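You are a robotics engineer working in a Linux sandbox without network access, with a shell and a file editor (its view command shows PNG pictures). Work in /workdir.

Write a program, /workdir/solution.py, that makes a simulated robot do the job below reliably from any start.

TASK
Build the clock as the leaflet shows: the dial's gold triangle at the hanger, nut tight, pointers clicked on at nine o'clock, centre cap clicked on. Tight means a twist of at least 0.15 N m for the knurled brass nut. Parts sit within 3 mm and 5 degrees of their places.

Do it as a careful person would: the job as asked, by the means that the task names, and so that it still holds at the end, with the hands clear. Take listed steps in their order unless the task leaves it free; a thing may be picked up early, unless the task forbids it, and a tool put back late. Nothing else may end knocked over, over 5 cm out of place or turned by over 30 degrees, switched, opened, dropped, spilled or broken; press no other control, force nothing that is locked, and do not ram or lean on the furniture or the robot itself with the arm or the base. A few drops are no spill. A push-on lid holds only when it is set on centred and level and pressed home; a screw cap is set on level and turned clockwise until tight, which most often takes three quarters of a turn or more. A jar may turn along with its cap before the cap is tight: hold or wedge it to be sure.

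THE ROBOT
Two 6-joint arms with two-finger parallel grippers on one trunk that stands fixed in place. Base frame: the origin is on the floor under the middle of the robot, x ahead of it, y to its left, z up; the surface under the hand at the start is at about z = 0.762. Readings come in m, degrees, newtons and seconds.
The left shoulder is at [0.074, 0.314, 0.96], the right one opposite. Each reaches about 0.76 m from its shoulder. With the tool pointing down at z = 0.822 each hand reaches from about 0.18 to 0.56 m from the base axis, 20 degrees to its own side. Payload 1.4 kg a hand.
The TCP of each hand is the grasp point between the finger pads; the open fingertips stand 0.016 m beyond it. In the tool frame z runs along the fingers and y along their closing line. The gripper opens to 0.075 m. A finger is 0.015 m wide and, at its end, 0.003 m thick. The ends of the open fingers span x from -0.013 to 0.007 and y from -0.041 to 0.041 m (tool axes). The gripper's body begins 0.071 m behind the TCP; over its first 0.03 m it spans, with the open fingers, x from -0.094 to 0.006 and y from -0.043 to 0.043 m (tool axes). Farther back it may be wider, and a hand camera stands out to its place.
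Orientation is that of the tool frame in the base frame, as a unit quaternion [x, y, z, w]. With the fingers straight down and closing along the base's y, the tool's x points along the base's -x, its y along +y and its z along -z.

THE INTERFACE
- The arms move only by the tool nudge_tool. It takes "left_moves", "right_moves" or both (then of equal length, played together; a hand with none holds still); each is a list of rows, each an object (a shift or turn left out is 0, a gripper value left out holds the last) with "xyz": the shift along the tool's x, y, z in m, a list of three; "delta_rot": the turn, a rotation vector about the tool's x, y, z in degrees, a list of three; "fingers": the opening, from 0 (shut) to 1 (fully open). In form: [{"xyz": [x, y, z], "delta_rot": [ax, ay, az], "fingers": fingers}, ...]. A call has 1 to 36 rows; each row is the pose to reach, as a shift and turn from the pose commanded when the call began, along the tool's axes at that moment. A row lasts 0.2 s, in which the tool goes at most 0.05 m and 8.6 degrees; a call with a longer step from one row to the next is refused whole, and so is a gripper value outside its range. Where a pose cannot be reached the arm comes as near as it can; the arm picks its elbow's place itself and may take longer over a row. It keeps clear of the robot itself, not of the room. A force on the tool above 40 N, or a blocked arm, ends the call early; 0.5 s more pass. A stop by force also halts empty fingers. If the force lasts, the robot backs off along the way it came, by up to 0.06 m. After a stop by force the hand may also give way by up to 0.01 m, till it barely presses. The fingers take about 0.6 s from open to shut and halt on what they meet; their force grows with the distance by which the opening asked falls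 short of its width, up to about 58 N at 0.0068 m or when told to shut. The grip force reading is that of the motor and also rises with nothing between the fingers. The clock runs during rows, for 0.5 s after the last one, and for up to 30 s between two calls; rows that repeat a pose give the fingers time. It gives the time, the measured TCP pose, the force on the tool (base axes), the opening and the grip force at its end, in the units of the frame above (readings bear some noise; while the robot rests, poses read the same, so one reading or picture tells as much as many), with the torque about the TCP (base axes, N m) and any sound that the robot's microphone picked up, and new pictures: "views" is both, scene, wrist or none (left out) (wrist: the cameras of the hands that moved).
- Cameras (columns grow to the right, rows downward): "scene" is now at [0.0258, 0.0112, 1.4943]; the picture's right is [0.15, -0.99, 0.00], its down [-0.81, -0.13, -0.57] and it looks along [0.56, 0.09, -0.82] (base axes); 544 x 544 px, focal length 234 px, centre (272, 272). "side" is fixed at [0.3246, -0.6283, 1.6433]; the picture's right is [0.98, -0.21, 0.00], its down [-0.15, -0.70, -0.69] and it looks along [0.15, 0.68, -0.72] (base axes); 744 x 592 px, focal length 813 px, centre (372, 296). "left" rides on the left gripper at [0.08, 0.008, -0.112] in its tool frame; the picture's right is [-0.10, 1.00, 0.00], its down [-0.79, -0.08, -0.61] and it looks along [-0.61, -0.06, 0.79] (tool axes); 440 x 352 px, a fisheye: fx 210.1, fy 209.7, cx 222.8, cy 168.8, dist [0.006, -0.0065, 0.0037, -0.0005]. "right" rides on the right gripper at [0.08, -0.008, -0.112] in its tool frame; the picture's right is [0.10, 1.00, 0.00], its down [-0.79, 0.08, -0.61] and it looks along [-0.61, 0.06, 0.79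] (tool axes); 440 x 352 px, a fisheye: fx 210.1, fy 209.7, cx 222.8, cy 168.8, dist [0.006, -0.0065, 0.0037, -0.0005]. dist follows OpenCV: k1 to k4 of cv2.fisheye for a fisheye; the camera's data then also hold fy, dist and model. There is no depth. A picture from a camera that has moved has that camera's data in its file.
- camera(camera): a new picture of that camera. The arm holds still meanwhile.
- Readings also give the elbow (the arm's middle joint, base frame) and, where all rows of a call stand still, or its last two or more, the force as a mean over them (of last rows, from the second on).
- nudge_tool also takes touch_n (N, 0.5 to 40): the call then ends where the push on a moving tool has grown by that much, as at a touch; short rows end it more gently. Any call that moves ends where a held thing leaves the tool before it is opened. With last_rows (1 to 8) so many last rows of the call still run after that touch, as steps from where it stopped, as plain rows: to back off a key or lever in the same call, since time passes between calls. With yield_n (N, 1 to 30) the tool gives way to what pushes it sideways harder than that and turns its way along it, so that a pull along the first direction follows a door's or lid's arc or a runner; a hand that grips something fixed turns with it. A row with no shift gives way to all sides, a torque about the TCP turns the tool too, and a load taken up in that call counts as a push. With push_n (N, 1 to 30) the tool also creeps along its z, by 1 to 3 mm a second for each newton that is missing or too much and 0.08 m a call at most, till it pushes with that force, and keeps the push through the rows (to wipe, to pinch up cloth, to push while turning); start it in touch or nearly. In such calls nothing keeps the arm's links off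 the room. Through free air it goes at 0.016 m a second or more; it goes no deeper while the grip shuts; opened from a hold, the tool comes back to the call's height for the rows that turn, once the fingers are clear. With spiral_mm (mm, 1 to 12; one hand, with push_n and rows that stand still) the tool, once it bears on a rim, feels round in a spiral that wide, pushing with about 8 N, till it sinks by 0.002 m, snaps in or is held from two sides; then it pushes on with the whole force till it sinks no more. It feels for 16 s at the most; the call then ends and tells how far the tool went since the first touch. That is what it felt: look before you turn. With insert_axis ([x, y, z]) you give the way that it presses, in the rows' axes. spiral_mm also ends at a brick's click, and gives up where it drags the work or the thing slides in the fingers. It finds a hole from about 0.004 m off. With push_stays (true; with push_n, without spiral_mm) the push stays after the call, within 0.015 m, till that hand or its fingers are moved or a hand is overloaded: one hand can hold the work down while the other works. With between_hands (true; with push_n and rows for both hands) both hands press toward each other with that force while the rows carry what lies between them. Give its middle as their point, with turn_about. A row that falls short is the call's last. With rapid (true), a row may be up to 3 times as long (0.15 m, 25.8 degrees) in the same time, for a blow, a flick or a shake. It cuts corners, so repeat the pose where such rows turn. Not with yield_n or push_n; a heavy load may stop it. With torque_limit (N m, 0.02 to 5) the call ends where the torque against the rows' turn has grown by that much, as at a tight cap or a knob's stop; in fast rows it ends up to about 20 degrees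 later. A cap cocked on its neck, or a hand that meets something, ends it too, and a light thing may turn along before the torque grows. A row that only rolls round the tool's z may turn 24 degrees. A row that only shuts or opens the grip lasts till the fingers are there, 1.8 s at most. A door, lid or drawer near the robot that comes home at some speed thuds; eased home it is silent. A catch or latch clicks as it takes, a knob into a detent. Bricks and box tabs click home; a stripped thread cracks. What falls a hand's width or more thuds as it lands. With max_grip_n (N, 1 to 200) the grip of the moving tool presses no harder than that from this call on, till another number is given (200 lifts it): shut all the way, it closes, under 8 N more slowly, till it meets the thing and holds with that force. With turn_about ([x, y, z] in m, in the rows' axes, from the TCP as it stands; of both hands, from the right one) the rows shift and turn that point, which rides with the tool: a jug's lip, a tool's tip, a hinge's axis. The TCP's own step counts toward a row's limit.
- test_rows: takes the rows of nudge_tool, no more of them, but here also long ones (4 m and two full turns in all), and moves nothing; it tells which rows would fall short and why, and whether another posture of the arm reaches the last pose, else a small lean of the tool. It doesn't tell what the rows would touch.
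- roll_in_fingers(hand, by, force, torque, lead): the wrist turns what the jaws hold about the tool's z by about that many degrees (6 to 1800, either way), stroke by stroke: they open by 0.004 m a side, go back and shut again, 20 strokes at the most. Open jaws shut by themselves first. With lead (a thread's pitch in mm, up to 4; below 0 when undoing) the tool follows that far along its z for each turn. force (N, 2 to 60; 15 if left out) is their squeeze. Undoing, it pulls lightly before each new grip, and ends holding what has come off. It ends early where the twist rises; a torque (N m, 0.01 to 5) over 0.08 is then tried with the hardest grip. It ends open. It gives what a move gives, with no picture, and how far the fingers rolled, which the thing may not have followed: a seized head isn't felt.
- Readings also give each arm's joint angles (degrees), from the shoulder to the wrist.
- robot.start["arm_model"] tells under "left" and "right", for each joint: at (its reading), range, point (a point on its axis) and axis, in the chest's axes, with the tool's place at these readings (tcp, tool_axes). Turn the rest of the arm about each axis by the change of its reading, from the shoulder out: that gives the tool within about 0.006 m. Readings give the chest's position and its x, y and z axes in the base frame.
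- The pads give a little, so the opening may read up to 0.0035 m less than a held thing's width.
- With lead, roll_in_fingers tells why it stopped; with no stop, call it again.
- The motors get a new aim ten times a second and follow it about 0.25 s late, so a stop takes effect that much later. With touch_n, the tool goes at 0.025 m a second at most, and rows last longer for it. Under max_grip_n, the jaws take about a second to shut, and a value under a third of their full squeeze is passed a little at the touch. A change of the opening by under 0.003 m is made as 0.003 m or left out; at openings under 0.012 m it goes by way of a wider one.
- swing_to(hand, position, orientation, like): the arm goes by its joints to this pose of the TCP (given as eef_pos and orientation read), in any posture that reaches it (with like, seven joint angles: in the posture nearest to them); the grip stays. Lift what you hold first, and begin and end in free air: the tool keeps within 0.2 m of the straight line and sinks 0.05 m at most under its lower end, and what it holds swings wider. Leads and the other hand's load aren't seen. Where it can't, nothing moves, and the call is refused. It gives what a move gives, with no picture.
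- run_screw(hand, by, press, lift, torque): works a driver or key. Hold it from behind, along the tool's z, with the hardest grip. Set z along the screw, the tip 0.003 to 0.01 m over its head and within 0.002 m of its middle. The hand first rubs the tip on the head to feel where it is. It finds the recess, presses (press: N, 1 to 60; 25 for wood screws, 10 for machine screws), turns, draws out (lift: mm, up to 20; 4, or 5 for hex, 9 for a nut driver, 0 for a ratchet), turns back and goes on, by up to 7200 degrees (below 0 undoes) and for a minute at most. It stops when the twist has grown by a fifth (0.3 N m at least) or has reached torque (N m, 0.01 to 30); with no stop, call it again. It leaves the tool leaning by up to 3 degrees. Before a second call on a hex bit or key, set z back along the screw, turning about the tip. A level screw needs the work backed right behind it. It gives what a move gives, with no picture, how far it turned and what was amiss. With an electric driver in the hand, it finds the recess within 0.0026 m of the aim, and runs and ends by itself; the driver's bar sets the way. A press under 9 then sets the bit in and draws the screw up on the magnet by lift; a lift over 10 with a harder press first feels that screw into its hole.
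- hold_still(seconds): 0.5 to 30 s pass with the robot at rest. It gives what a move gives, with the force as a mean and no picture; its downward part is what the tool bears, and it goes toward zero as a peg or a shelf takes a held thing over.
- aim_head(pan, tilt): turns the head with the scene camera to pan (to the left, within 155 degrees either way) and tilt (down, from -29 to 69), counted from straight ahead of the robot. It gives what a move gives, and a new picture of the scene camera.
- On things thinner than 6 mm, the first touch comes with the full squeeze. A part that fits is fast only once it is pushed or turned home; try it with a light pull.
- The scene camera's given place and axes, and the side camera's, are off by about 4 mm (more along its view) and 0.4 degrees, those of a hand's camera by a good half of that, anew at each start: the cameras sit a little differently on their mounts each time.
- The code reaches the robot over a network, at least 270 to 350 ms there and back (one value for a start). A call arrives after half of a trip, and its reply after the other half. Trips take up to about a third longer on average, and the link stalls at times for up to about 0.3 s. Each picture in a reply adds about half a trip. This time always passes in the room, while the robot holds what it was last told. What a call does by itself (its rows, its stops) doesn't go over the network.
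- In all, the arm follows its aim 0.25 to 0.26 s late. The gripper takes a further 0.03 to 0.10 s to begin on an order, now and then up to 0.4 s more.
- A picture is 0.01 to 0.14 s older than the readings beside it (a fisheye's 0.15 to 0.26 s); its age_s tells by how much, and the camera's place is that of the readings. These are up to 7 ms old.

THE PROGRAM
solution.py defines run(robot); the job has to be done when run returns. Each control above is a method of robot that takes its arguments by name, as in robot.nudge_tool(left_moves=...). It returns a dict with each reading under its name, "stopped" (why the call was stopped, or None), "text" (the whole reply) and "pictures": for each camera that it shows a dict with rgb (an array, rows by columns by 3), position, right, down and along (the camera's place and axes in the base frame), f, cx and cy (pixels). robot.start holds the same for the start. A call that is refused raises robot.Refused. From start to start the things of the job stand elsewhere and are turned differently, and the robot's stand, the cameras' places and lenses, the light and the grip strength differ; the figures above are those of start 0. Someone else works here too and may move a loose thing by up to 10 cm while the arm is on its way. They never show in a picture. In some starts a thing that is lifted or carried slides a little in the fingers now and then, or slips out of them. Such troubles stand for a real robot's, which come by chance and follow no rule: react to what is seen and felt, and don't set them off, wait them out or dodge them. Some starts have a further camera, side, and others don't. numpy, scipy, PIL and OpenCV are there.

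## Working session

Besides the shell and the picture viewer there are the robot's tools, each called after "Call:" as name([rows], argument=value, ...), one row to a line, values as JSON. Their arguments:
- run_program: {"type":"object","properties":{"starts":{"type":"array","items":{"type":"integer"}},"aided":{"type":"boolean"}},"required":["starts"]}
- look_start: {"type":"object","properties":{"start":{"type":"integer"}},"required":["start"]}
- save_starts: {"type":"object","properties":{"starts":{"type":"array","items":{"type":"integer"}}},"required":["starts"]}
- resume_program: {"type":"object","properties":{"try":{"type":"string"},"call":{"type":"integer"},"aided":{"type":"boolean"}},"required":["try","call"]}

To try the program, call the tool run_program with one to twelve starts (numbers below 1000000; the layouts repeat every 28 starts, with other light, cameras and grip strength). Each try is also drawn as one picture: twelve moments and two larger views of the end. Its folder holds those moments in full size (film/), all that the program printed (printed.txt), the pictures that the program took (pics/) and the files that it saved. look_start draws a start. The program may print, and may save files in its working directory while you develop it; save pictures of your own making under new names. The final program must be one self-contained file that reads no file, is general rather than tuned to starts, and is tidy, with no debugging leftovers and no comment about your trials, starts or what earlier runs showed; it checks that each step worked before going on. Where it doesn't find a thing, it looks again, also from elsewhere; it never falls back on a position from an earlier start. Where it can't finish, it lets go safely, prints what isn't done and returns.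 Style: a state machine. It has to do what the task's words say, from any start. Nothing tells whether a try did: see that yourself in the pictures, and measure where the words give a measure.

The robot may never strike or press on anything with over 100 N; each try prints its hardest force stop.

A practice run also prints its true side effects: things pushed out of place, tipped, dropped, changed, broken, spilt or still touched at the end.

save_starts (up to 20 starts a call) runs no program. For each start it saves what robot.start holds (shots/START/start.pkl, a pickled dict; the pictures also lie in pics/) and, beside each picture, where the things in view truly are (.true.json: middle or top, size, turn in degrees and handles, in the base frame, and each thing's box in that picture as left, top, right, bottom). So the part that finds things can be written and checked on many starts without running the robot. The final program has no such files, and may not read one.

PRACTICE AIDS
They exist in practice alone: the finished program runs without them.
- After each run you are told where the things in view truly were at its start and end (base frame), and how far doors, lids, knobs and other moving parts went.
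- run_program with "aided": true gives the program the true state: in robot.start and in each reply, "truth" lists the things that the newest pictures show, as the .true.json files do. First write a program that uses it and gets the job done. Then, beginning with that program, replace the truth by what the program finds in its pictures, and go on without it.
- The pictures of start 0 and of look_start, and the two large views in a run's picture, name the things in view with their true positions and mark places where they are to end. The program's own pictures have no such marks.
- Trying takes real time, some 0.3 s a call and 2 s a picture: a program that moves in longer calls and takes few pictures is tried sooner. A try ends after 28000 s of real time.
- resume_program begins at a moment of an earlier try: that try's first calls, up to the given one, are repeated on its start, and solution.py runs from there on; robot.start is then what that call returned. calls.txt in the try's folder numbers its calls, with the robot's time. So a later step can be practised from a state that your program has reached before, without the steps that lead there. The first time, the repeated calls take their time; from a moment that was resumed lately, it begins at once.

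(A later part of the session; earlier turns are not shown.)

Call:
run_program(starts=[20,9,12,4,28,16,1,8,15,25,27,24], aided=true)

```text
start 20: the program ran to its end; ended at 1497 s after 1013 calls; force stops 0; side effects: none; picture: runs/036_start20/film.png
truly, at the start (base frame, m): black rubber spacer middle [0.586, 0.202, 0.759], turned -95.0 degrees; poured clock dial middle [0.558, 0.335, 0.797], turned -25.0 degrees; brass washer middle [0.491, 0.211, 0.758], turned -95.0 degrees; knurled brass nut middle [0.578, -0.173, 0.761], turned -92.0 degrees; short hour pointer middle [0.574, -0.295, 0.76], turned -92.0 degrees; long minute pointer middle [0.486, -0.274, 0.76], turned -92.0 degrees; brass centre cap middle [0.483, -0.169, 0.762], turned -92.0 degrees; gold bottle lid middle [0.293, -0.651, 0.778], turned to 0.0 degrees (shut 0.0, open 150.0); gold bottle cap middle [0.293, -0.661, 0.778], turned 2.0 degrees; berry bottle lid middle [0.193, -0.655, 0.778], turned to 0.0 degrees (shut 0.0, open 150.0); berry bottle cap middle [0.194, -0.665, 0.778], turned 6.0 degrees; copper jar cap middle [0.14, -0.664, 0.787], turned 2.0 degrees; gold paint bottle middle [0.295, -0.705, 0.778], turned 2.0 degrees; berry paint bottle middle [0.199, -0.708, 0.778], turned 6.0 degrees; violet bottle lid middle [0.089, -0.655, 0.778], turned to 0.0 degrees (shut 0.0, open 150.0); violet bottle cap middle [0.09, -0.665, 0.778], turned 4.0 degrees
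truly, at the end (base frame, m): black rubber spacer middle [0.531, 0.01, 0.82], turned -118.0 degrees; poured clock dial middle [0.531, 0.01, 0.825], turned -91.0 degrees; brass washer middle [0.53, 0.01, 0.829], turned -125.0 degrees; knurled brass nut middle [0.53, 0.01, 0.833], turned -75.0 degrees; short hour pointer middle [0.531, 0.028, 0.843], turned -90.0 degrees; long minute pointer middle [0.558, 0.011, 0.851], turned -89.0 degrees; brass centre cap middle [0.53, 0.01, 0.861], turned -77.0 degrees; gold bottle lid middle [0.293, -0.651, 0.778], turned to 0.0 degrees (shut 0.0, open 150.0); gold bottle cap middle [0.293, -0.661, 0.778], turned 2.0 degrees; berry bottle lid middle [0.193, -0.655, 0.778], turned to 0.0 degrees (shut 0.0, open 150.0); berry bottle cap middle [0.194, -0.665, 0.778], turned 6.0 degrees; copper jar cap middle [0.14, -0.664, 0.787], turned 2.0 degrees; gold paint bottle middle [0.295, -0.705, 0.778], turned 2.0 degrees; violet bottle lid middle [0.089, -0.655, 0.778], turned to 0.0 degrees (shut 0.0, open 150.0); berry paint bottle middle [0.199, -0.708, 0.778], turned 6.0 degrees; violet bottle cap middle [0.09, -0.665, 0.778], turned 4.0 degrees
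truly, parts that move: gold bottle lid turns from 0 (shut) to 150 (open) degrees: 0 at the start, 0 to 0 on the way, 0 at the end; berry bottle lid turns from 0 (shut) to 150 (open) degrees: 0 at the start, 0 to 0 on the way, 0 at the end; violet bottle lid turns from 0 (shut) to 150 (open) degrees: 0 at the start, 0 to 0 on the way, 0 at the end; medium pump slides from 0 (shut) to 18 (open) mm: -0 at the start, -0 to -0 on the way, -0 at the end
n 20
nut: stopped in row 9 (right hand): the held thing left the tool; the commanded pose is now the measured one
The clock is built.
END call 1013 pics 371 real 3144 cpu 69

start 9: the program ran to its end; ended at 1499 s after 1025 calls; force stops 0; side effects: none; picture: runs/036_start9/film.png
truly, at the start (base frame, m): black rubber spacer middle [0.597, 0.148, 0.759], turned -87.0 degrees; poured clock dial middle [0.55, 0.275, 0.797], turned -17.0 degrees; brass washer middle [0.502, 0.143, 0.758], turned -87.0 degrees; knurled brass nut middle [0.583, -0.258, 0.761], turned -92.0 degrees; short hour pointer middle [0.58, -0.381, 0.76], turned -92.0 degrees; long minute pointer middle [0.492, -0.36, 0.76], turned -92.0 degrees; brass centre cap middle [0.488, -0.255, 0.762], turned -92.0 degrees; gold bottle lid middle [0.293, -0.701, 0.778], turned to 0.0 degrees (shut 0.0, open 150.0); berry bottle lid middle [0.193, -0.705, 0.778], turned to 0.0 degrees (shut 0.0, open 150.0); gold bottle cap middle [0.293, -0.711, 0.778], turned 2.0 degrees; berry bottle cap middle [0.194, -0.715, 0.778], turned 6.0 degrees; copper jar cap middle [0.14, -0.714, 0.787], turned 2.0 degrees; violet bottle lid middle [0.089, -0.705, 0.778], turned to 0.0 degrees (shut 0.0, open 150.0); violet bottle cap middle [0.09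, -0.715, 0.778], turned 4.0 degrees; berry paint bottle middle [0.199, -0.758, 0.778], turned 6.0 degrees; gold paint bottle middle [0.295, -0.755, 0.778], turned 2.0 degrees
truly, at the end (base frame, m): black rubber spacer middle [0.529, -0.04, 0.82], turned -78.0 degrees; poured clock dial middle [0.53, -0.041, 0.825], turned -91.0 degrees; brass washer middle [0.53, -0.04, 0.829], turned -95.0 degrees; knurled brass nut middle [0.53, -0.04, 0.833], turned -76.0 degrees; short hour pointer middle [0.53, -0.022, 0.843], turned -90.0 degrees; long minute pointer middle [0.557, -0.04, 0.851], turned -88.0 degrees; brass centre cap middle [0.53, -0.04, 0.861], turned -79.0 degrees; gold bottle lid middle [0.293, -0.701, 0.778], turned to 0.0 degrees (shut 0.0, open 150.0); berry bottle lid middle [0.193, -0.705, 0.778], turned to 0.0 degrees (shut 0.0, open 150.0); gold bottle cap middle [0.293, -0.711, 0.778], turned 2.0 degrees; berry bottle cap middle [0.194, -0.715, 0.778], turned 6.0 degrees; copper jar cap middle [0.14, -0.714, 0.787], turned 2.0 degrees; violet bottle lid middle [0.089, -0.705, 0.778], turned to 0.0 degrees (shut 0.0, open 150.0); violet bottle cap middle [0.09, -0.715, 0.778], turned 4.0 degrees; berry paint bottle middle [0.199, -0.758, 0.778], turned 6.0 degrees; gold paint bottle middle [0.295, -0.755, 0.778], turned 2.0 degrees
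truly, parts that move: gold bottle lid turns from 0 (shut) to 150 (open) degrees: 0 at the start, 0 to 0 on the way, 0 at the end; berry bottle lid turns from 0 (shut) to 150 (open) degrees: 0 at the start, 0 to 0 on the way, 0 at the end; violet bottle lid turns from 0 (shut) to 150 (open) degrees: 0 at the start, 0 to 0 on the way, 0 at the end; teal bottle lid turns from 0 (shut) to 150 (open) degrees: 0 at the start, 0 to 0 on the way, 0 at the end; medium pump slides from 0 (shut) to 18 (open) mm: -0 at the start, -0 to -0 on the way, -0 at the end
n 9
The clock is built.
END call 1025 pics 396 real 3315 cpu 73

start 12: the program ran to its end; ended at 1601 s after 1096 calls; force stops 0; side effects: none; picture: runs/036_start12/film.png
truly, at the start (base frame, m): black rubber spacer middle [0.584, 0.25, 0.759], turned -90.0 degrees; poured clock dial middle [0.543, 0.38, 0.797], turned -20.0 degrees; brass washer middle [0.489, 0.249, 0.758], turned -90.0 degrees; knurled brass nut middle [0.552, -0.1, 0.761], turned -71.0 degrees; short hour pointer middle [0.592, -0.217, 0.76], turned -71.0 degrees; long minute pointer middle [0.502, -0.228, 0.76], turned -71.0 degrees; brass centre cap middle [0.462, -0.131, 0.762], turned -71.0 degrees; gold bottle lid middle [0.293, -0.601, 0.778], turned to 0.0 degrees (shut 0.0, open 150.0); gold bottle cap middle [0.293, -0.611, 0.778], turned 2.0 degrees; berry bottle lid middle [0.193, -0.605, 0.778], turned to 0.0 degrees (shut 0.0, open 150.0); berry bottle cap middle [0.194, -0.615, 0.778], turned 6.0 degrees; copper jar cap middle [0.14, -0.614, 0.787], turned 2.0 degrees; gold paint bottle middle [0.295, -0.655, 0.778], turned 2.0 degrees; berry paint bottle middle [0.199, -0.658, 0.778], turned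 6.0 degrees; violet bottle lid middle [0.089, -0.605, 0.778], turned to 0.0 degrees (shut 0.0, open 150.0); copper paint jar middle [0.142, -0.658, 0.787], turned 2.0 degrees
truly, at the end (base frame, m): black rubber spacer middle [0.53, 0.06, 0.82], turned -113.0 degrees; poured clock dial middle [0.53, 0.06, 0.825], turned -92.0 degrees; brass washer middle [0.53, 0.06, 0.829], turned -115.0 degrees; knurled brass nut middle [0.53, 0.06, 0.833], turned -67.0 degrees; short hour pointer middle [0.53, 0.078, 0.843], turned -91.0 degrees; long minute pointer middle [0.558, 0.059, 0.851], turned -92.0 degrees; brass centre cap middle [0.53, 0.06, 0.861], turned -56.0 degrees; gold bottle lid middle [0.293, -0.601, 0.778], turned to 0.0 degrees (shut 0.0, open 150.0); gold bottle cap middle [0.293, -0.611, 0.778], turned 2.0 degrees; berry bottle lid middle [0.193, -0.605, 0.778], turned to 0.0 degrees (shut 0.0, open 150.0); berry bottle cap middle [0.194, -0.615, 0.778], turned 6.0 degrees; copper jar cap middle [0.14, -0.614, 0.787], turned 2.0 degrees; gold paint bottle middle [0.295, -0.655, 0.778], turned 2.0 degrees; berry paint bottle middle [0.199, -0.658, 0.778], turned 6.0 degrees; violet bottle lid middle [0.089, -0.605, 0.778], turned to 0.0 degrees (shut 0.0, open 150.0); violet bottle cap middle [0.09, -0.615, 0.778], turned 4.0 degrees
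truly, parts that move: gold bottle lid turns from 0 (shut) to 150 (open) degrees: 0 at the start, 0 to 0 on the way, 0 at the end; berry bottle lid turns from 0 (shut) to 150 (open) degrees: 0 at the start, 0 to 0 on the way, 0 at the end; violet bottle lid turns from 0 (shut) to 150 (open) degrees: 0 at the start, 0 to 0 on the way, 0 at the end; teal bottle lid turns from 0 (shut) to 150 (open) degrees: 0 at the start, 0 to 0 on the way, 0 at the end; medium pump slides from 0 (shut) to 18 (open) mm: -0 at the start, -0 to -0 on the way, -0 at the end
n 12
The clock is built.
END call 1096 pics 422 real 3459 cpu 74

start 4: the program ran to its end; ended at 1465 s after 924 calls; force stops 0; side effects: none; picture: runs/036_start4/film.png
truly, at the start (base frame, m): black rubber spacer middle [0.601, 0.278, 0.759], turned -68.0 degrees; poured clock dial middle [0.516, 0.384, 0.797], turned 2.0 degrees; brass washer middle [0.513, 0.242, 0.758], turned -68.0 degrees; knurled brass nut middle [0.588, -0.144, 0.761], turned -99.0 degrees; short hour pointer middle [0.568, -0.265, 0.76], turned -99.0 degrees; long minute pointer middle [0.484, -0.233, 0.76], turned -99.0 degrees; brass centre cap middle [0.494, -0.128, 0.762], turned -99.0 degrees; gold bottle lid middle [0.293, -0.601, 0.778], turned to 0.0 degrees (shut 0.0, open 150.0); gold bottle cap middle [0.293, -0.611, 0.778], turned 2.0 degrees; berry bottle lid middle [0.193, -0.605, 0.778], turned to 0.0 degrees (shut 0.0, open 150.0); berry bottle cap middle [0.194, -0.615, 0.778], turned 6.0 degrees; copper jar cap middle [0.14, -0.614, 0.787], turned 2.0 degrees; gold paint bottle middle [0.295, -0.655, 0.778], turned 2.0 degrees; berry paint bottle middle [0.199, -0.658, 0.778], turned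 6.0 degrees; violet bottle lid middle [0.089, -0.605, 0.778], turned to 0.0 degrees (shut 0.0, open 150.0); copper paint jar middle [0.142, -0.658, 0.787], turned 2.0 degrees
truly, at the end (base frame, m): black rubber spacer middle [0.53, 0.061, 0.82], turned -97.0 degrees; poured clock dial middle [0.531, 0.06, 0.825], turned -90.0 degrees; brass washer middle [0.53, 0.06, 0.829], turned -83.0 degrees; knurled brass nut middle [0.53, 0.06, 0.833], turned -84.0 degrees; short hour pointer middle [0.531, 0.078, 0.843], turned -91.0 degrees; long minute pointer middle [0.558, 0.063, 0.851], turned -84.0 degrees; brass centre cap middle [0.493, -0.129, 0.762], turned -99.0 degrees; gold bottle lid middle [0.293, -0.601, 0.778], turned to 0.0 degrees (shut 0.0, open 150.0); berry bottle lid middle [0.193, -0.605, 0.778], turned to 0.0 degrees (shut 0.0, open 150.0); gold bottle cap middle [0.293, -0.611, 0.778], turned 2.0 degrees; berry bottle cap middle [0.194, -0.615, 0.778], turned 6.0 degrees; copper jar cap middle [0.14, -0.614, 0.787], turned 2.0 degrees; gold paint bottle middle [0.295, -0.655, 0.778], turned 2.0 degrees; berry paint bottle middle [0.199, -0.658, 0.778], turned 6.0 degrees; violet bottle lid middle [0.089, -0.605, 0.778], turned to 0.0 degrees (shut 0.0, open 150.0); violet bottle cap middle [0.09, -0.615, 0.778], turned 4.0 degrees
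truly, parts that move: gold bottle lid turns from 0 (shut) to 150 (open) degrees: 0 at the start, 0 to 0 on the way, 0 at the end; berry bottle lid turns from 0 (shut) to 150 (open) degrees: 0 at the start, 0 to 0 on the way, 0 at the end; violet bottle lid turns from 0 (shut) to 150 (open) degrees: 0 at the start, 0 to 0 on the way, 0 at the end; teal bottle lid turns from 0 (shut) to 150 (open) degrees: 0 at the start, 0 to 0 on the way, 0 at the end; medium pump slides from 0 (shut) to 18 (open) mm: -0 at the start, -0 to -0 on the way, -0 at the end
n 4
minute pointer: it has clicked on out of place
minute pointer: it has clicked on out of place
minute pointer: it has clicked on out of place
minute pointer: it has clicked on out of place
minute pointer: it has clicked on out of place
minute pointer: it has clicked on out of place
Not done: minute pointer, cap.
END call 924 pics 336 real 3048 cpu 61

start 28: the program ran to its end; ended at 1165 s after 1098 calls; force stops 0; side effects: none; picture: runs/036_start28/film.png
truly, at the start (base frame, m): black rubber spacer middle [0.555, 0.325, 0.759], turned -104.0 degrees; poured clock dial middle [0.547, 0.461, 0.797], turned -34.0 degrees; brass washer middle [0.463, 0.348, 0.758], turned -104.0 degrees; knurled brass nut middle [0.583, -0.049, 0.761], turned -92.0 degrees; short hour pointer middle [0.579, -0.172, 0.76], turned -92.0 degrees; long minute pointer middle [0.491, -0.152, 0.76], turned -92.0 degrees; brass centre cap middle [0.488, -0.046, 0.762], turned -92.0 degrees; clean stir stick middle [0.604, -0.361, 0.839], turned 171.0 degrees; stick pot middle [0.6, -0.385, 0.804], turned 0.0 degrees; clean stir stick middle [0.619, -0.401, 0.839], turned 48.0 degrees; gold bottle lid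 middle [0.293, -0.501, 0.778], turned to 0.0 degrees (shut 0.0, open 150.0); gold bottle cap middle [0.293, -0.511, 0.778], turned 2.0 degrees; hands board middle [0.53, -0.123, 0.751], turned -92.0 degrees; gold paint bottle middle [0.295, -0.555, 0.778], turned 2.0 degrees; berry paint bottle middle [0.199, -0.558, 0.778], turned 6.0 degrees; copper jar cap middle [0.14, -0.514, 0.787], turned 2.0 degrees
truly, at the end (base frame, m): black rubber spacer middle [0.529, 0.16, 0.82], turned -122.0 degrees; poured clock dial middle [0.553, 0.469, 0.802], turned -24.0 degrees; brass washer middle [0.461, 0.347, 0.758], turned -104.0 degrees; knurled brass nut middle [0.583, -0.049, 0.761], turned -92.0 degrees; short hour pointer middle [0.579, -0.172, 0.76], turned -92.0 degrees; long minute pointer middle [0.491, -0.152, 0.76], turned -92.0 degrees; brass centre cap middle [0.488, -0.046, 0.762], turned -92.0 degrees; gold bottle lid middle [0.293, -0.501, 0.778], turned to 0.0 degrees (shut 0.0, open 150.0); gold bottle cap middle [0.293, -0.511, 0.778], turned 2.0 degrees; berry bottle lid middle [0.193, -0.505, 0.778], turned to 0.0 degrees (shut 0.0, open 150.0); berry bottle cap middle [0.194, -0.515, 0.778], turned 6.0 degrees; gold paint bottle middle [0.295, -0.555, 0.778], turned 2.0 degrees; copper jar cap middle [0.14, -0.514, 0.787], turned 2.0 degrees; berry paint bottle middle [0.199, -0.558, 0.778], turned 6.0 degrees; copper paint jar middle [0.142, -0.558, 0.787], turned 2.0 degrees; gold stir stick middle [0.261, -0.669, 0.831], turned -83.0 degrees
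truly, parts that move: gold bottle lid turns from 0 (shut) to 150 (open) degrees: 0 at the start, 0 to 0 on the way, 0 at the end; violet bottle lid turns from 0 (shut) to 150 (open) degrees: 0 at the start, 0 to 0 on the way, 0 at the end; berry bottle lid turns from 0 (shut) to 150 (open) degrees: 0 at the start, 0 to 0 on the way, 0 at the end
n 28
dial: the dial does not show in the right camera
dial: the dial does not show in the right camera
dial: the dial does not show in the right camera
dial: the dial does not show in the right camera
dial: the dial does not show in the right camera
dial: the dial does not show in the right camera
Not done: dial, washer, nut, hour pointer, minute pointer, cap.
END call 1098 pics 564 real 3445 cpu 101

start 16: the program ran to its end; ended at 1729 s after 1230 calls; force stops 0; side effects: none; picture: runs/036_start16/film.png
truly, at the start (base frame, m): black rubber spacer middle [0.571, 0.297, 0.759], turned -92.0 degrees; poured clock dial middle [0.535, 0.428, 0.797], turned -22.0 degrees; brass washer middle [0.476, 0.299, 0.758], turned -92.0 degrees; knurled brass nut middle [0.6, -0.1, 0.761], turned -100.0 degrees; short hour pointer middle [0.579, -0.221, 0.76], turned -100.0 degrees; long minute pointer middle [0.495, -0.188, 0.76], turned -100.0 degrees; brass centre cap middle [0.507, -0.083, 0.762], turned -100.0 degrees; gold bottle lid middle [0.293, -0.551, 0.778], turned to 0.0 degrees (shut 0.0, open 150.0); gold bottle cap middle [0.293, -0.561, 0.778], turned 2.0 degrees; berry bottle lid middle [0.193, -0.555, 0.778], turned to 0.0 degrees (shut 0.0, open 150.0); berry bottle cap middle [0.194, -0.565, 0.778], turned 6.0 degrees; gold paint bottle middle [0.295, -0.605, 0.778], turned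 2.0 degrees; copper jar cap middle [0.14, -0.564, 0.787], turned 2.0 degrees; berry paint bottle middle [0.199, -0.608, 0.778], turned 6.0 degrees; copper paint jar middle [0.142, -0.608, 0.787], turned 2.0 degrees; violet bottle lid middle [0.089, -0.555, 0.778], turned to 0.0 degrees (shut 0.0, open 150.0)
truly, at the end (base frame, m): black rubber spacer middle [0.53, 0.11, 0.82], turned -114.0 degrees; poured clock dial middle [0.53, 0.11, 0.825], turned -90.0 degrees; brass washer middle [0.53, 0.11, 0.829], turned -115.0 degrees; knurled brass nut middle [0.53, 0.11, 0.833], turned -89.0 degrees; short hour pointer middle [0.53, 0.128, 0.843], turned -90.0 degrees; long minute pointer middle [0.558, 0.109, 0.851], turned -91.0 degrees; brass centre cap middle [0.53, 0.11, 0.861], turned -84.0 degrees; berry bottle lid middle [0.193, -0.555, 0.778], turned to 0.0 degrees (shut 0.0, open 150.0); berry bottle cap middle [0.194, -0.565, 0.778], turned 6.0 degrees; gold bottle lid middle [0.293, -0.551, 0.778], turned to 0.0 degrees (shut 0.0, open 150.0); gold bottle cap middle [0.293, -0.561, 0.778], turned 2.0 degrees; copper jar cap middle [0.14, -0.564, 0.787], turned 2.0 degrees; berry paint bottle middle [0.199, -0.608, 0.778], turned 6.0 degrees; gold paint bottle middle [0.295, -0.605, 0.778], turned 2.0 degrees; copper paint jar middle [0.142, -0.608, 0.787], turned 2.0 degrees; violet bottle lid middle [0.089, -0.555, 0.778], turned to 0.0 degrees (shut 0.0, open 150.0)
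truly, parts that move: gold bottle lid turns from 0 (shut) to 150 (open) degrees: 0 at the start, 0 to 0 on the way, 0 at the end; berry bottle lid turns from 0 (shut) to 150 (open) degrees: 0 at the start, 0 to 0 on the way, 0 at the end; violet bottle lid turns from 0 (shut) to 150 (open) degrees: 0 at the start, 0 to 0 on the way, 0 at the end; teal bottle lid turns from 0 (shut) to 150 (open) degrees: 0 at the start, 0 to 0 on the way, 0 at the end; medium pump slides from 0 (shut) to 18 (open) mm: -0 at the start, -0 to -0 on the way, -0 at the end
n 16
The clock is built.
END call 1230 pics 480 real 4036 cpu 81

start 1: the program ran to its end; ended at 1809 s after 1225 calls; force stops 0; side effects: none; picture: runs/036_start1/film.png
truly, at the start (base frame, m): black rubber spacer middle [0.561, 0.167, 0.759], turned -103.0 degrees; poured clock dial middle [0.552, 0.303, 0.797], turned -33.0 degrees; brass washer middle [0.469, 0.189, 0.758], turned -103.0 degrees; knurled brass nut middle [0.592, -0.217, 0.761], turned -85.0 degrees; short hour pointer middle [0.602, -0.34, 0.76], turned -85.0 degrees; long minute pointer middle [0.513, -0.329, 0.76], turned -85.0 degrees; brass centre cap middle [0.498, -0.225, 0.762], turned -85.0 degrees; gold bottle lid middle [0.293, -0.701, 0.778], turned to 0.0 degrees (shut 0.0, open 150.0); berry bottle lid middle [0.193, -0.705, 0.778], turned to 0.0 degrees (shut 0.0, open 150.0); gold bottle cap middle [0.293, -0.711, 0.778], turned 2.0 degrees; berry bottle cap middle [0.194, -0.715, 0.778], turned 6.0 degrees; copper jar cap middle [0.14, -0.714, 0.787], turned 2.0 degrees; violet bottle lid middle [0.089, -0.705, 0.778], turned to 0.0 degrees (shut 0.0, open 150.0); violet bottle cap middle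 [0.09, -0.715, 0.778], turned 4.0 degrees; gold paint bottle middle [0.295, -0.755, 0.778], turned 2.0 degrees; berry paint bottle middle [0.199, -0.758, 0.778], turned 6.0 degrees
truly, at the end (base frame, m): black rubber spacer middle [0.53, -0.039, 0.82], turned -125.0 degrees; poured clock dial middle [0.531, -0.039, 0.825], turned -89.0 degrees; brass washer middle [0.53, -0.04, 0.829], turned -126.0 degrees; knurled brass nut middle [0.53, -0.04, 0.833], turned -72.0 degrees; short hour pointer middle [0.53, -0.022, 0.843], turned -90.0 degrees; long minute pointer middle [0.558, -0.039, 0.851], turned -89.0 degrees; brass centre cap middle [0.514, -0.186, 0.754], turned -84.0 degrees; gold bottle lid middle [0.293, -0.701, 0.778], turned to 0.0 degrees (shut 0.0, open 150.0); gold bottle cap middle [0.293, -0.711, 0.778], turned 2.0 degrees; berry bottle lid middle [0.193, -0.705, 0.778], turned to 0.0 degrees (shut 0.0, open 150.0); berry bottle cap middle [0.194, -0.715, 0.778], turned 6.0 degrees; copper jar cap middle [0.14, -0.714, 0.787], turned 2.0 degrees; clean stir stick middle [0.577, -0.593, 0.839], turned -69.0 degrees; gold paint bottle middle [0.295, -0.755, 0.778], turned 2.0 degrees; clean stir stick middle [0.604, -0.561, 0.839], turned 171.0 degrees; violet bottle lid middle [0.089, -0.705, 0.778], turned to 0.0 degrees (shut 0.0, open 150.0)
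truly, parts that move: gold bottle lid turns from 0 (shut) to 150 (open) degrees: 0 at the start, 0 to 0 on the way, 0 at the end; berry bottle lid turns from 0 (shut) to 150 (open) degrees: 0 at the start, 0 to 0 on the way, 0 at the end; violet bottle lid turns from 0 (shut) to 150 (open) degrees: 0 at the start, 0 to 0 on the way, 0 at the end; teal bottle lid turns from 0 (shut) to 150 (open) degrees: 0 at the start, 0 to 0 on the way, 0 at the end; medium pump slides from 0 (shut) to 18 (open) mm: -0 at the start, -0 to -0 on the way, -0 at the end
n 1
cap: emulated drop
cap: the right hand does not settle in its place
cap: the right hand does not settle in its place
cap: the right hand does not settle in its place
cap: the right hand does not settle in its place
cap: the right hand does not settle in its place
Not done: cap.
END call 1225 pics 475 real 3670 cpu 84

start 8: the program ran to its end; ended at 764 s after 532 calls; force stops 0; side effects: none; picture: runs/036_start8/film.png
truly, at the start (base frame, m): black rubber spacer middle [0.576, 0.269, 0.759], turned -94.0 degrees; poured clock dial middle [0.544, 0.401, 0.797], turned -24.0 degrees; brass washer middle [0.481, 0.275, 0.758], turned -94.0 degrees; knurled brass nut middle [0.573, -0.062, 0.761], turned -88.0 degrees; short hour pointer middle [0.576, -0.185, 0.76], turned -88.0 degrees; long minute pointer middle [0.487, -0.169, 0.76], turned -88.0 degrees; brass centre cap middle [0.478, -0.064, 0.762], turned -88.0 degrees; clean stir stick middle [0.577, -0.443, 0.839], turned -69.0 degrees; clean stir stick middle [0.604, -0.411, 0.839], turned 171.0 degrees; hands board middle [0.525, -0.138, 0.751], turned -88.0 degrees; stick pot middle [0.6, -0.435, 0.804], turned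 0.0 degrees; clean stir stick middle [0.619, -0.451, 0.839], turned 48.0 degrees; gold bottle lid middle [0.293, -0.551, 0.778], turned to 0.0 degrees (shut 0.0, open 150.0); gold bottle cap middle [0.293, -0.561, 0.778], turned 2.0 degrees; gold paint bottle middle [0.295, -0.605, 0.778], turned 2.0 degrees; berry bottle cap middle [0.194, -0.565, 0.778], turned 6.0 degrees
truly, at the end (base frame, m): black rubber spacer middle [0.53, 0.11, 0.82], turned -113.0 degrees; poured clock dial middle [0.531, 0.11, 0.825], turned -88.0 degrees; brass washer middle [0.494, 0.248, 0.75], turned -95.0 degrees; knurled brass nut middle [0.573, -0.062, 0.761], turned -88.0 degrees; short hour pointer middle [0.576, -0.185, 0.76], turned -88.0 degrees; long minute pointer middle [0.487, -0.169, 0.76], turned -88.0 degrees; brass centre cap middle [0.478, -0.064, 0.762], turned -88.0 degrees; gold bottle lid middle [0.293, -0.551, 0.778], turned to 0.0 degrees (shut 0.0, open 150.0); gold bottle cap middle [0.293, -0.561, 0.778], turned 2.0 degrees; berry bottle lid middle [0.193, -0.555, 0.778], turned to 0.0 degrees (shut 0.0, open 150.0); berry bottle cap middle [0.194, -0.565, 0.778], turned 6.0 degrees; copper jar cap middle [0.14, -0.564, 0.787], turned 2.0 degrees; gold paint bottle middle [0.295, -0.605, 0.778], turned 2.0 degrees; berry paint bottle middle [0.199, -0.608, 0.778], turned 6.0 degrees; copper paint jar middle [0.142, -0.608, 0.787], turned 2.0 degrees; violet bottle lid middle [0.089, -0.555, 0.778], turned to 0.0 degrees (shut 0.0, open 150.0)
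truly, parts that move: gold bottle lid turns from 0 (shut) to 150 (open) degrees: 0 at the start, 0 to 0 on the way, 0 at the end; violet bottle lid turns from 0 (shut) to 150 (open) degrees: 0 at the start, 0 to 0 on the way, 0 at the end; berry bottle lid turns from 0 (shut) to 150 (open) degrees: 0 at the start, 0 to 0 on the way, 0 at the end; teal bottle lid turns from 0 (shut) to 150 (open) degrees: 0 at the start, 0 to 0 on the way, 0 at the end
n 8
washer: emulated drop
washer: the left hand does not settle in its place
washer: the left hand does not settle in its place
washer: the left hand does not settle in its place
washer: the left hand does not settle in its place
washer: the left hand does not settle in its place
Not done: washer, nut, hour pointer, minute pointer, cap.
END call 532 pics 234 real 1230 cpu 33

start 15: the program ran to its end; ended at 1871 s after 1314 calls; force stops 0; side effects: none; picture: runs/036_start15/film.png
truly, at the start (base frame, m): black rubber spacer middle [0.562, 0.26, 0.759], turned -100.0 degrees; poured clock dial middle [0.544, 0.395, 0.797], turned -30.0 degrees; brass washer middle [0.468, 0.276, 0.758], turned -100.0 degrees; knurled brass nut middle [0.588, -0.127, 0.761], turned -99.0 degrees; short hour pointer middle [0.569, -0.249, 0.76], turned -99.0 degrees; long minute pointer middle [0.484, -0.218, 0.76], turned -99.0 degrees; brass centre cap middle [0.494, -0.113, 0.762], turned -99.0 degrees; gold bottle lid middle [0.293, -0.601, 0.778], turned to 0.0 degrees (shut 0.0, open 150.0); gold bottle cap middle [0.293, -0.611, 0.778], turned 2.0 degrees; berry bottle lid middle [0.193, -0.605, 0.778], turned to 0.0 degrees (shut 0.0, open 150.0); berry bottle cap middle [0.194, -0.615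, 0.778], turned 6.0 degrees; copper jar cap middle [0.14, -0.614, 0.787], turned 2.0 degrees; gold paint bottle middle [0.295, -0.655, 0.778], turned 2.0 degrees; berry paint bottle middle [0.199, -0.658, 0.778], turned 6.0 degrees; violet bottle lid middle [0.089, -0.605, 0.778], turned to 0.0 degrees (shut 0.0, open 150.0); copper paint jar middle [0.142, -0.658, 0.787], turned 2.0 degrees
truly, at the end (base frame, m): black rubber spacer middle [0.53, 0.06, 0.82], turned -125.0 degrees; poured clock dial middle [0.531, 0.059, 0.825], turned -91.0 degrees; brass washer middle [0.531, 0.06, 0.829], turned -123.0 degrees; knurled brass nut middle [0.53, 0.06, 0.833], turned -87.0 degrees; short hour pointer middle [0.531, 0.078, 0.843], turned -92.0 degrees; long minute pointer middle [0.558, 0.061, 0.851], turned -87.0 degrees; brass centre cap middle [0.53, 0.06, 0.861], turned -82.0 degrees; gold bottle lid middle [0.293, -0.601, 0.778], turned to 0.0 degrees (shut 0.0, open 150.0); berry bottle lid middle [0.193, -0.605, 0.778], turned to 0.0 degrees (shut 0.0, open 150.0); gold bottle cap middle [0.293, -0.611, 0.778], turned 2.0 degrees; berry bottle cap middle [0.194, -0.615, 0.778], turned 6.0 degrees; copper jar cap middle [0.14, -0.614, 0.787], turned 2.0 degrees; gold paint bottle middle [0.295, -0.655, 0.778], turned 2.0 degrees; berry paint bottle middle [0.199, -0.658, 0.778], turned 6.0 degrees; violet bottle lid middle [0.089, -0.605, 0.778], turned to 0.0 degrees (shut 0.0, open 150.0); violet bottle cap middle [0.09, -0.615, 0.778], turned 4.0 degrees
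truly, parts that move: gold bottle lid turns from 0 (shut) to 150 (open) degrees: 0 at the start, 0 to 0 on the way, 0 at the end; berry bottle lid turns from 0 (shut) to 150 (open) degrees: 0 at the start, 0 to 0 on the way, 0 at the end; violet bottle lid turns from 0 (shut) to 150 (open) degrees: 0 at the start, 0 to 0 on the way, 0 at the end; teal bottle lid turns from 0 (shut) to 150 (open) degrees: 0 at the start, 0 to 0 on the way, 0 at the end; medium pump slides from 0 (shut) to 18 (open) mm: -0 at the start, -0 to -0 on the way, -0 at the end
n 15
The clock is built.
END call 1314 pics 519 real 4005 cpu 83

start 25: the program ran to its end; ended at 2143 s after 1547 calls; force stops 0; side effects: none; picture: runs/036_start25/film.png
truly, at the start (base frame, m): black rubber spacer middle [0.573, 0.302, 0.759], turned -94.0 degrees; poured clock dial middle [0.542, 0.435, 0.797], turned -24.0 degrees; brass washer middle [0.478, 0.309, 0.758], turned -94.0 degrees; knurled brass nut middle [0.566, -0.089, 0.761], turned -85.0 degrees; short hour pointer middle [0.576, -0.211, 0.76], turned -85.0 degrees; long minute pointer middle [0.486, -0.201, 0.76], turned -85.0 degrees; brass centre cap middle [0.471, -0.097, 0.762], turned -85.0 degrees; gold bottle lid middle [0.293, -0.551, 0.778], turned to 0.0 degrees (shut 0.0, open 150.0); gold bottle cap middle [0.293, -0.561, 0.778], turned 2.0 degrees; berry bottle lid middle [0.193, -0.555, 0.778], turned to 0.0 degrees (shut 0.0, open 150.0); berry bottle cap middle [0.194, -0.565, 0.778], turned 6.0 degrees; gold paint bottle middle [0.295, -0.605, 0.778], turned 2.0 degrees; copper jar cap middle [0.14, -0.564, 0.787], turned 2.0 degrees; berry paint bottle middle [0.199, -0.608, 0.778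], turned 6.0 degrees; copper paint jar middle [0.142, -0.608, 0.787], turned 2.0 degrees; violet bottle lid middle [0.089, -0.555, 0.778], turned to 0.0 degrees (shut 0.0, open 150.0)
truly, at the end (base frame, m): black rubber spacer middle [0.53, 0.11, 0.82], turned -118.0 degrees; poured clock dial middle [0.531, 0.11, 0.825], turned -89.0 degrees; brass washer middle [0.531, 0.11, 0.829], turned -118.0 degrees; knurled brass nut middle [0.53, 0.11, 0.833], turned -78.0 degrees; short hour pointer middle [0.531, 0.128, 0.843], turned -92.0 degrees; long minute pointer middle [0.556, 0.118, 0.851], turned -71.0 degrees; brass centre cap middle [0.53, 0.11, 0.861], turned -62.0 degrees; berry bottle lid middle [0.193, -0.555, 0.778], turned to 0.0 degrees (shut 0.0, open 150.0); gold bottle lid middle [0.293, -0.551, 0.778], turned to 0.0 degrees (shut 0.0, open 150.0); berry bottle cap middle [0.194, -0.565, 0.778], turned 6.0 degrees; gold bottle cap middle [0.293, -0.561, 0.778], turned 2.0 degrees; copper jar cap middle [0.14, -0.564, 0.787], turned 2.0 degrees; berry paint bottle middle [0.199, -0.608, 0.778], turned 6.0 degrees; gold paint bottle middle [0.295, -0.605, 0.778], turned 2.0 degrees; copper paint jar middle [0.142, -0.608, 0.787], turned 2.0 degrees; violet bottle lid middle [0.089, -0.555, 0.778], turned to 0.0 degrees (shut 0.0, open 150.0)
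truly, parts that move: gold bottle lid turns from 0 (shut) to 150 (open) degrees: 0 at the start, 0 to 0 on the way, 0 at the end; berry bottle lid turns from 0 (shut) to 150 (open) degrees: 0 at the start, 0 to 0 on the way, 0 at the end; violet bottle lid turns from 0 (shut) to 150 (open) degrees: 0 at the start, 0 to 0 on the way, 0 at the end; teal bottle lid turns from 0 (shut) to 150 (open) degrees: 0 at the start, 0 to 0 on the way, 0 at the end; medium pump slides from 0 (shut) to 18 (open) mm: -0 at the start, -0 to -0 on the way, -0 at the end
n 25
minute pointer: it does not show on the clock
The clock is built.
END call 1547 pics 638 real 4910 cpu 100

start 27: the program ran to its end; ended at 1798 s after 1141 calls; force stops 0; side effects: none; picture: runs/036_start27/film.png
truly, at the start (base frame, m): black rubber spacer middle [0.568, 0.232, 0.759], turned -91.0 degrees; poured clock dial middle [0.531, 0.363, 0.797], turned -21.0 degrees; brass washer middle [0.473, 0.234, 0.758], turned -91.0 degrees; knurled brass nut middle [0.552, -0.12, 0.761], turned -73.0 degrees; short hour pointer middle [0.588, -0.237, 0.76], turned -73.0 degrees; long minute pointer middle [0.498, -0.246, 0.76], turned -73.0 degrees; brass centre cap middle [0.461, -0.148, 0.762], turned -73.0 degrees; gold bottle lid middle [0.293, -0.601, 0.778], turned to 0.0 degrees (shut 0.0, open 150.0); gold bottle cap middle [0.293, -0.611, 0.778], turned 2.0 degrees; berry bottle lid middle [0.193, -0.605, 0.778], turned to 0.0 degrees (shut 0.0, open 150.0); berry bottle cap middle [0.194, -0.615, 0.778], turned 6.0 degrees; copper jar cap middle [0.14, -0.614, 0.787], turned 2.0 degrees; gold paint bottle middle [0.295, -0.655, 0.778], turned 2.0 degrees; berry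 paint bottle middle [0.199, -0.658, 0.778], turned 6.0 degrees; violet bottle lid middle [0.089, -0.605, 0.778], turned to 0.0 degrees (shut 0.0, open 150.0); copper paint jar middle [0.142, -0.658, 0.787], turned 2.0 degrees
truly, at the end (base frame, m): black rubber spacer middle [0.529, 0.06, 0.82], turned -114.0 degrees; poured clock dial middle [0.53, 0.06, 0.825], turned -92.0 degrees; brass washer middle [0.529, 0.06, 0.829], turned -120.0 degrees; knurled brass nut middle [0.53, 0.06, 0.833], turned -62.0 degrees; short hour pointer middle [0.53, 0.078, 0.843], turned -92.0 degrees; long minute pointer middle [0.519, -0.141, 0.752], turned -73.0 degrees; brass centre cap middle [0.464, -0.138, 0.762], turned -74.0 degrees; gold bottle lid middle [0.293, -0.601, 0.778], turned to 0.0 degrees (shut 0.0, open 150.0); gold bottle cap middle [0.293, -0.611, 0.778], turned 2.0 degrees; berry bottle lid middle [0.193, -0.605, 0.778], turned to 0.0 degrees (shut 0.0, open 150.0); berry bottle cap middle [0.194, -0.615, 0.778], turned 6.0 degrees; copper jar cap middle [0.14, -0.614, 0.787], turned 2.0 degrees; gold paint bottle middle [0.295, -0.655, 0.778], turned 2.0 degrees; berry paint bottle middle [0.199, -0.658, 0.778], turned 6.0 degrees; violet bottle lid middle [0.089, -0.605, 0.778], turned to 0.0 degrees (shut 0.0, open 150.0); violet bottle cap middle [0.09, -0.615, 0.778], turned 4.0 degrees
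truly, parts that move: gold bottle lid turns from 0 (shut) to 150 (open) degrees: 0 at the start, 0 to 0 on the way, 0 at the end; berry bottle lid turns from 0 (shut) to 150 (open) degrees: 0 at the start, 0 to 0 on the way, 0 at the end; violet bottle lid turns from 0 (shut) to 150 (open) degrees: 0 at the start, 0 to 0 on the way, 0 at the end; teal bottle lid turns from 0 (shut) to 150 (open) degrees: 0 at the start, 0 to 0 on the way, 0 at the end; medium pump slides from 0 (shut) to 18 (open) mm: -0 at the start, -0 to -0 on the way, -0 at the end
n 27
minute pointer: emulated drop
minute pointer: the right hand does not settle in its place
minute pointer: the right hand does not settle in its place
minute pointer: the right hand does not settle in its place
minute pointer: the right hand does not settle in its place
minute pointer: the right hand does not settle in its place
Not done: minute pointer, cap.
END call 1141 pics 440 real 3728 cpu 78

start 24: the program ran to its end; ended at 2381 s after 1693 calls; force stops 0; side effects: none; picture: runs/036_start24/film.png
truly, at the start (base frame, m): black rubber spacer middle [0.591, 0.215, 0.759], turned -86.0 degrees; poured clock dial middle [0.541, 0.342, 0.797], turned -16.0 degrees; brass washer middle [0.496, 0.208, 0.758], turned -86.0 degrees; knurled brass nut middle [0.566, -0.156, 0.761], turned -82.0 degrees; short hour pointer middle [0.584, -0.278, 0.76], turned -82.0 degrees; long minute pointer middle [0.494, -0.273, 0.76], turned -82.0 degrees; brass centre cap middle [0.472, -0.17, 0.762], turned -82.0 degrees; gold bottle lid middle [0.293, -0.651, 0.778], turned to 0.0 degrees (shut 0.0, open 150.0); gold bottle cap middle [0.293, -0.661, 0.778], turned 2.0 degrees; berry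 bottle lid middle [0.193, -0.655, 0.778], turned to 0.0 degrees (shut 0.0, open 150.0); berry bottle cap middle [0.194, -0.665, 0.778], turned 6.0 degrees; copper jar cap middle [0.14, -0.664, 0.787], turned 2.0 degrees; gold paint bottle middle [0.295, -0.705, 0.778], turned 2.0 degrees; berry paint bottle middle [0.199, -0.708, 0.778], turned 6.0 degrees; violet bottle lid middle [0.089, -0.655, 0.778], turned to 0.0 degrees (shut 0.0, open 150.0); violet bottle cap middle [0.09, -0.665, 0.778], turned 4.0 degrees
truly, at the end (base frame, m): black rubber spacer middle [0.53, 0.01, 0.82], turned -33.0 degrees; poured clock dial middle [0.53, 0.009, 0.825], turned -91.0 degrees; brass washer middle [0.53, 0.01, 0.829], turned -114.0 degrees; knurled brass nut middle [0.53, 0.01, 0.833], turned -85.0 degrees; short hour pointer middle [0.53, 0.028, 0.843], turned -90.0 degrees; long minute pointer middle [0.493, -0.274, 0.76], turned -81.0 degrees; brass centre cap middle [0.47, -0.171, 0.762], turned -81.0 degrees; clock movement middle [0.565, 0.01, 0.831], turned -90.0 degrees; movement holder middle [0.53, 0.01, 0.775], turned -90.0 degrees; gold bottle lid middle [0.293, -0.651, 0.778], turned to 0.0 degrees (shut 0.0, open 150.0); gold bottle cap middle [0.293, -0.661, 0.778], turned 2.0 degrees; berry bottle lid middle [0.193, -0.655, 0.778], turned to 0.0 degrees (shut 0.0, open 150.0); clock leaflet middle [0.775, 0.136, 0.873], turned -85.0 degrees; berry bottle cap middle [0.194, -0.665, 0.778], turned 6.0 degrees; copper jar cap middle [0.14, -0.664, 0.787], turned 2.0 degrees; hands board middle [0.526, -0.238, 0.751], turned -81.0 degrees
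truly, parts that move: gold bottle lid turns from 0 (shut) to 150 (open) degrees: 0 at the start, 0 to 0 on the way, 0 at the end; berry bottle lid turns from 0 (shut) to 150 (open) degrees: 0 at the start, 0 to 0 on the way, 0 at the end; violet bottle lid turns from 0 (shut) to 150 (open) degrees: 0 at the start, 0 to 0 on the way, 0 at the end; medium pump slides from 0 (shut) to 18 (open) mm: -0 at the start, -0 to -0 on the way, -0 at the end
n 24
hour pointer: 6 fresh starts with the hour pointer were not enough
hour pointer: 6 fresh starts with the hour pointer were not enough
hour pointer: 6 fresh starts with the hour pointer were not enough
END call 1693 pics 660 real 5203 cpu 98
```

```bash
cd /workdir; sed -n '/== fetch_minute/,$p' runs/036_start4/log.txt | grep -v "pulse" | head -60 | cut -c1-200
```

```text
== fetch_minute call 746 pics 265 t 1228.1 real 2605
   plan left [ 19.7  48.  -44.5 -35.9]
   plan right [34.  36.  26.7 35.3]
   sight 749 r point 0.99 n199 jump [-1.4  0.9 -0.8  0.4 -0.4  0.7]
   plan right [34.  36.  26.7 35.3]
   sight 751 r point 0.97 n333 jump [ 1.   0.5  1.3  0.1 -0.  -0.1]
      shown 1.00
   sight 753 r point 0.97 n349 jump [-0.2 -0.1  0.  -0.   0.   0. ]
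      shown 1.00
   sight 755 r point 0.97 n342 jump [-0.2  0.4  0.1  0.   0.1  0. ]
      shown 0.96
   servo 19 err [ 2.2  1.3 -4.3] -> [ 0.7 -0.1 -0.3] J3 127
   measure 797 minute pointer 0.53 n51 d [ 0.2 -0.2  1.  -0.  -0.8 -3.5] at [ -69.3 -292.7  -28.2] hd -11.5 sl 1.3
      T nute pointer [ 483. -228.  795.] yaw -82.0 tilt 2 [0.791, 0.799]
== thread_minute call 797 pics 290 t 1292.2 real 2683
   sight 800 r clock 0.81 n249 jump [ 0.6 -2.4 -0.5 -0.6  0.4 -1. ]
      dial -0.7 tri 0.0 0.87 dots 11 11 | T d -90.0 0 [530.  59. 825.] n -84.0 0 [530.  60. 833.] w -83.0 0 [529.  59. 829.] m -90.0 0 [565.  60. 831.]
   measure 800 minute pointer 0.47 n53 d [ 0.  -0.   0.  -1.1 -1.1  0.7] at [ 0.  -3.4 65.7] hd -0.3 sl 1.7
      T nute pointer [557.  67. 886.] yaw -70.0 tilt 1 [0.882, 0.889]
   sight 802 r clock 0.81 n267 jump [ 1.  -0.2 -0.3 -0.  -0.1  0. ]
      dial -0.6 tri 0.0 0.85 dots 11 11 | T d -90.0 0 [530.  59. 825.] n -84.0 0 [530.  60. 833.] w -83.0 0 [529.  59. 829.] m -90.0 0 [565.  60. 831.]
   sight 804 r clock 0.86 n288 jump [-0.1 -1.2 -0.  -0.1  0.1 -0.1]
      dial -0.6 tri 0.0 0.84 dots 11 11 | T d -90.0 0 [530.  59. 825.] n -84.0 0 [530.  60. 833.] w -83.0 0 [529.  59. 829.] m -90.0 0 [565.  60. 831.]
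   measure 804 minute pointer 0.53 n49 d [ 0.1 -0.1  0.2  0.4 -0.9  2.7] at [ 0.   1.2 43.8] hd 2.9 sl 2.2
      T nute pointer [557.  72. 864.] yaw -70.0 tilt 1 [0.86, 0.868]
   measure 804 SHAFT 0.56 n16 d [ 0.1 -0.1 -0.   0.   0.   0. ] at [ 0.1 -0.1 -0. ] hd 0.0 sl 0.0
   sink aim [0. 0.] end [ 0.6  1.  43.5] touches 3
      T nute pointer [557.  72. 864.] yaw -70.0 tilt 0 [0.86, 0.868]
   measure 821 minute pointer 0.49 n45 d [-0.1  0.1 -0.2 -0.5  2.3  2.8] at [-3.7 -1.3 43.9] hd 5.7 sl 1.5
      T nute pointer [553.  70. 864.] yaw -70.0 tilt 0 [0.86, 0.868]
   sink aim [-0.8 -0.2] end [-0.4 -0.1 42.9] touches 3
      T nute pointer [557.  71. 863.] yaw -71.0 tilt 0 [0.859, 0.867]
   measure 852 minute pointer 0.52 n48 d [-0.1  0.1  0.1  1.2 -0.1 -1.6] at [-0.4 -0.1 44.7] hd 4.0 sl 0.2
      T nute pointer [557.  71. 865.] yaw -71.0 tilt 0 [0.861, 0.868]
   sink aim [-1.8  0. ] end [-2.  -0.1 31.7] touches 3
      T nute pointer [556.  70. 851.] yaw -71.0 tilt 1 [0.847, 0.856]
   lowered minute pointer 32 [-1.6 -1.3 31.7] hd 3.9 q [36.9 54.9 53.5 38.  89.3  3.1] right open 13.7
== align_minute call 868 pics 326 t 1373.0 real 2913
   measure 869 minute pointer 0.32 n25 d [-0.3  0.3  0.  -0.7  2.7  3.6] at [-1.8 -1.1 31.8] hd 7.4 sl 3.5
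      T nute pointer [556.  70. 851.] yaw -71.0 tilt 1 [0.847, 0.856]
   measure 869 minute pointer 0.29 n35 d [ 1.6  1.3  4.1 -2.7  1.   3.3] at [ 0.1 -0.1 35.8] hd 7.1 sl 3.6
      T nute pointer [556.  70. 851.] yaw -71.0 tilt 1 [0.847, 0.856]
   stroke 870 torque 0.00 -> 0.02 F [-2.9 -3.7  2.4] grip 55.4 turn -3.5 of -3.6 open 13.7
   measure 871 minute pointer 0.37 n27 d [-0.1  0.2  0.2 -1.  -0.7  2.4] at [-1.9 -1.1 31.9] hd 2.8 sl 1.2
      T nute pointer [557.  68. 851.] yaw -74.0 tilt 1 [0.847, 0.856]
   measure 871 minute pointer 0.61 n23 d [ 5.9  8.3 -4.1 -2.4 -2.4  6.2] at [ 4.2  7.  27.6] hd 6.8 sl 3.2
      T nute pointer [557.  68. 851.] yaw -74.0 tilt 1 [0.847, 0.856]
   stroke 872 torque 0.02 -> 0.01 F [-3.1 -2.4  2.7] grip 55.1 turn -6.1 of -6.5 open 13.7
   measure 873 minute pointer 0.58 n9 d [ 1.2 -1.8 -0.   0.2 -2.5  3.2] at [ 6.1  4.8 27.6] hd 4.0 sl 4.9
      T nute pointer [557.  65. 851.] yaw -80.0 tilt 1 [0.847, 0.856]
   stroke 874 torque 0.01 -> 0.00 F [-2.6 -2.2  2.9] grip 55.3 turn -3.5 of -3.7 open 13.7
   measure 875 minute pointer 0.83 n10 d [ 0.2 -0.4 -0.2  1.3 -0.3  1.3] at [ 6.6  4.  27.5] hd 1.9 sl 4.7
      T nute pointer [558.  64. 851.] yaw -84.0 tilt 1 [0.847, 0.856]
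== press_minute call 875 pics 330 t 1380.4 real 2945
      press 876 F [1.1 1.2 6.5] strain [-0.   2.4  1.3  2.6 -0.6 -0.1] open 13.7
      press 877 F [0.5 0.1 9.7] strain [ 0.1  4.3  2.4  4.8 -0.9 -0.1] open 13.7
   HEARD 878 snap
      press 878 F [ 0.   0.9 16.5] strain [-0.1  6.2  2.3  7.2 -1.2 -0.1] open 13.7
      press 879 F [-2.7 -1.4  1.3] strain [ 0.1  0.2 -0.7  0.7 -0.1 -0.1] open 13.7
== release_minute call 879 pics 330 t 1387.4 real 2971
```

```bash
cd /workdir && sed -n '/== fetch_minute/,/== thread_minute/p' runs/036_start4/log.txt | grep "pulse" | cut -c1-130; cat > crop.py <<'EOF'
"""crop.py run cols scale x0,y0,x1,y1 calls... -> v/m.png"""
import sys,off,cv2,numpy as np
run,cols,s,box=sys.argv[1],int(sys.argv[2]),float(sys.argv[3]),sys.argv[4]; ims=[]
for c in sys.argv[5:]:
    r=run
    if ':' in c: r,c=c.split(':'); r=run.split('_')[0]+'_start'+r
    im=off.raw(r,int(c))['rgb']
    if box!='-': x0,y0,x1,y1=map(int,box.split(',')); im=im[y0:y1,x0:x1]
    im=cv2.resize(im[::-1,::-1],None,fx=s,fy=s,interpolation=cv2.INTER_CUBIC); cv2.putText(im,c,(3,14),0,.5,(255,255,0),1); ims.append(im)
while len(ims)%cols: ims.append(ims[0]*0)
cv2.imwrite('v/m.png',np.vstack([np.hstack(ims[i:i+cols]) for i in range(0,len(ims),cols)])[:,:,::-1])
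EOF
python3 crop.py 036_start4 5 2 140,70,300,200 755 761 771 781 789 793 795 797 800 804
```

```text
      pulse 757 want [ 2.   1.1 -3. ] got [-1.7  0.6 -4.4] kick [ 87 378 294 115 358 286] 0.97
      pulse 759 want [3.  0.5] got [0.4 1.  0.2] kick [ 87 378 341 115 358 286] 0.98
      pulse 761 want [ 3.  -0.1] got [0.4 0.4 0.3] kick [ 87 378 352 118 358 286] 0.98
      pulse 763 want [ 2.8 -0.5] got [ 1.3 -0.5  0.7] kick [ 87 378 352 125 358 286] 0.98
      pulse 765 want [ 1.5 -0.  -0.8] got [-0.2 -0.  -2.1] kick [ 87 378 352 132 353 286] 0.98
      pulse 767 want [ 1.7 -0.   0.9] got [0.8 0.  0.4] kick [ 87 378 352 134 353 286] 0.98
      pulse 769 want [ 0.9 -0.   0.5] got [-0. -0.  0.] kick [ 87 378 352 139 353 286] 0.96
      pulse 771 want [ 0.9 -0. ] got [0.2 0.9 0.1] kick [ 87 378 352 132 353 286] 0.99
      pulse 773 want [ 0.7 -0.8] got [-0.6 -2.1  0. ] kick [ 68 378 352 132 353 286] 0.98
      pulse 775 want [1.3 0.9] got [0.2 0.6 0. ] kick [ 68 378 352 137 353 286] 0.99
      pulse 777 want [1.1 0.3] got [0.4 1.8 0.1] kick [ 68 378 352 122 353 286] 0.97
      pulse 779 want [ 0.7 -1.1] got [-0.2 -0.6  0. ] kick [ 67 378 352 122 353 286] 0.97
      pulse 781 want [ 0.9 -0.4] got [ 0.1 -0.   0.1] kick [ 67 378 352 122 353 286] 0.98
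      pulse 783 want [ 0.8 -0.4] got [ 0. -0.  0.] kick [ 67 378 352 122 353 286] 0.97
      pulse 785 want [ 0.8 -0.3] got [ 0.  -0.   0.1] kick [ 67 378 352 122 353 286] 0.99
      pulse 787 want [ 0.8 -0.3] got [ 0.  -0.1  0.1] kick [ 67 378 352 122 353 286] 0.97
      pulse 789 want [ 0.8 -0.2] got [-0.1 -0.   0.1] kick [ 67 378 352 122 353 286] 0.97
      pulse 791 want [ 0.9 -0.2] got [-0. -0.  0.] kick [ 67 378 352 122 353 286] 0.96
      pulse 793 want [ 0.9 -0.2] got [ 0.5 -0.2  0.3] kick [ 67 378 352 122 353 286] 0.99
```

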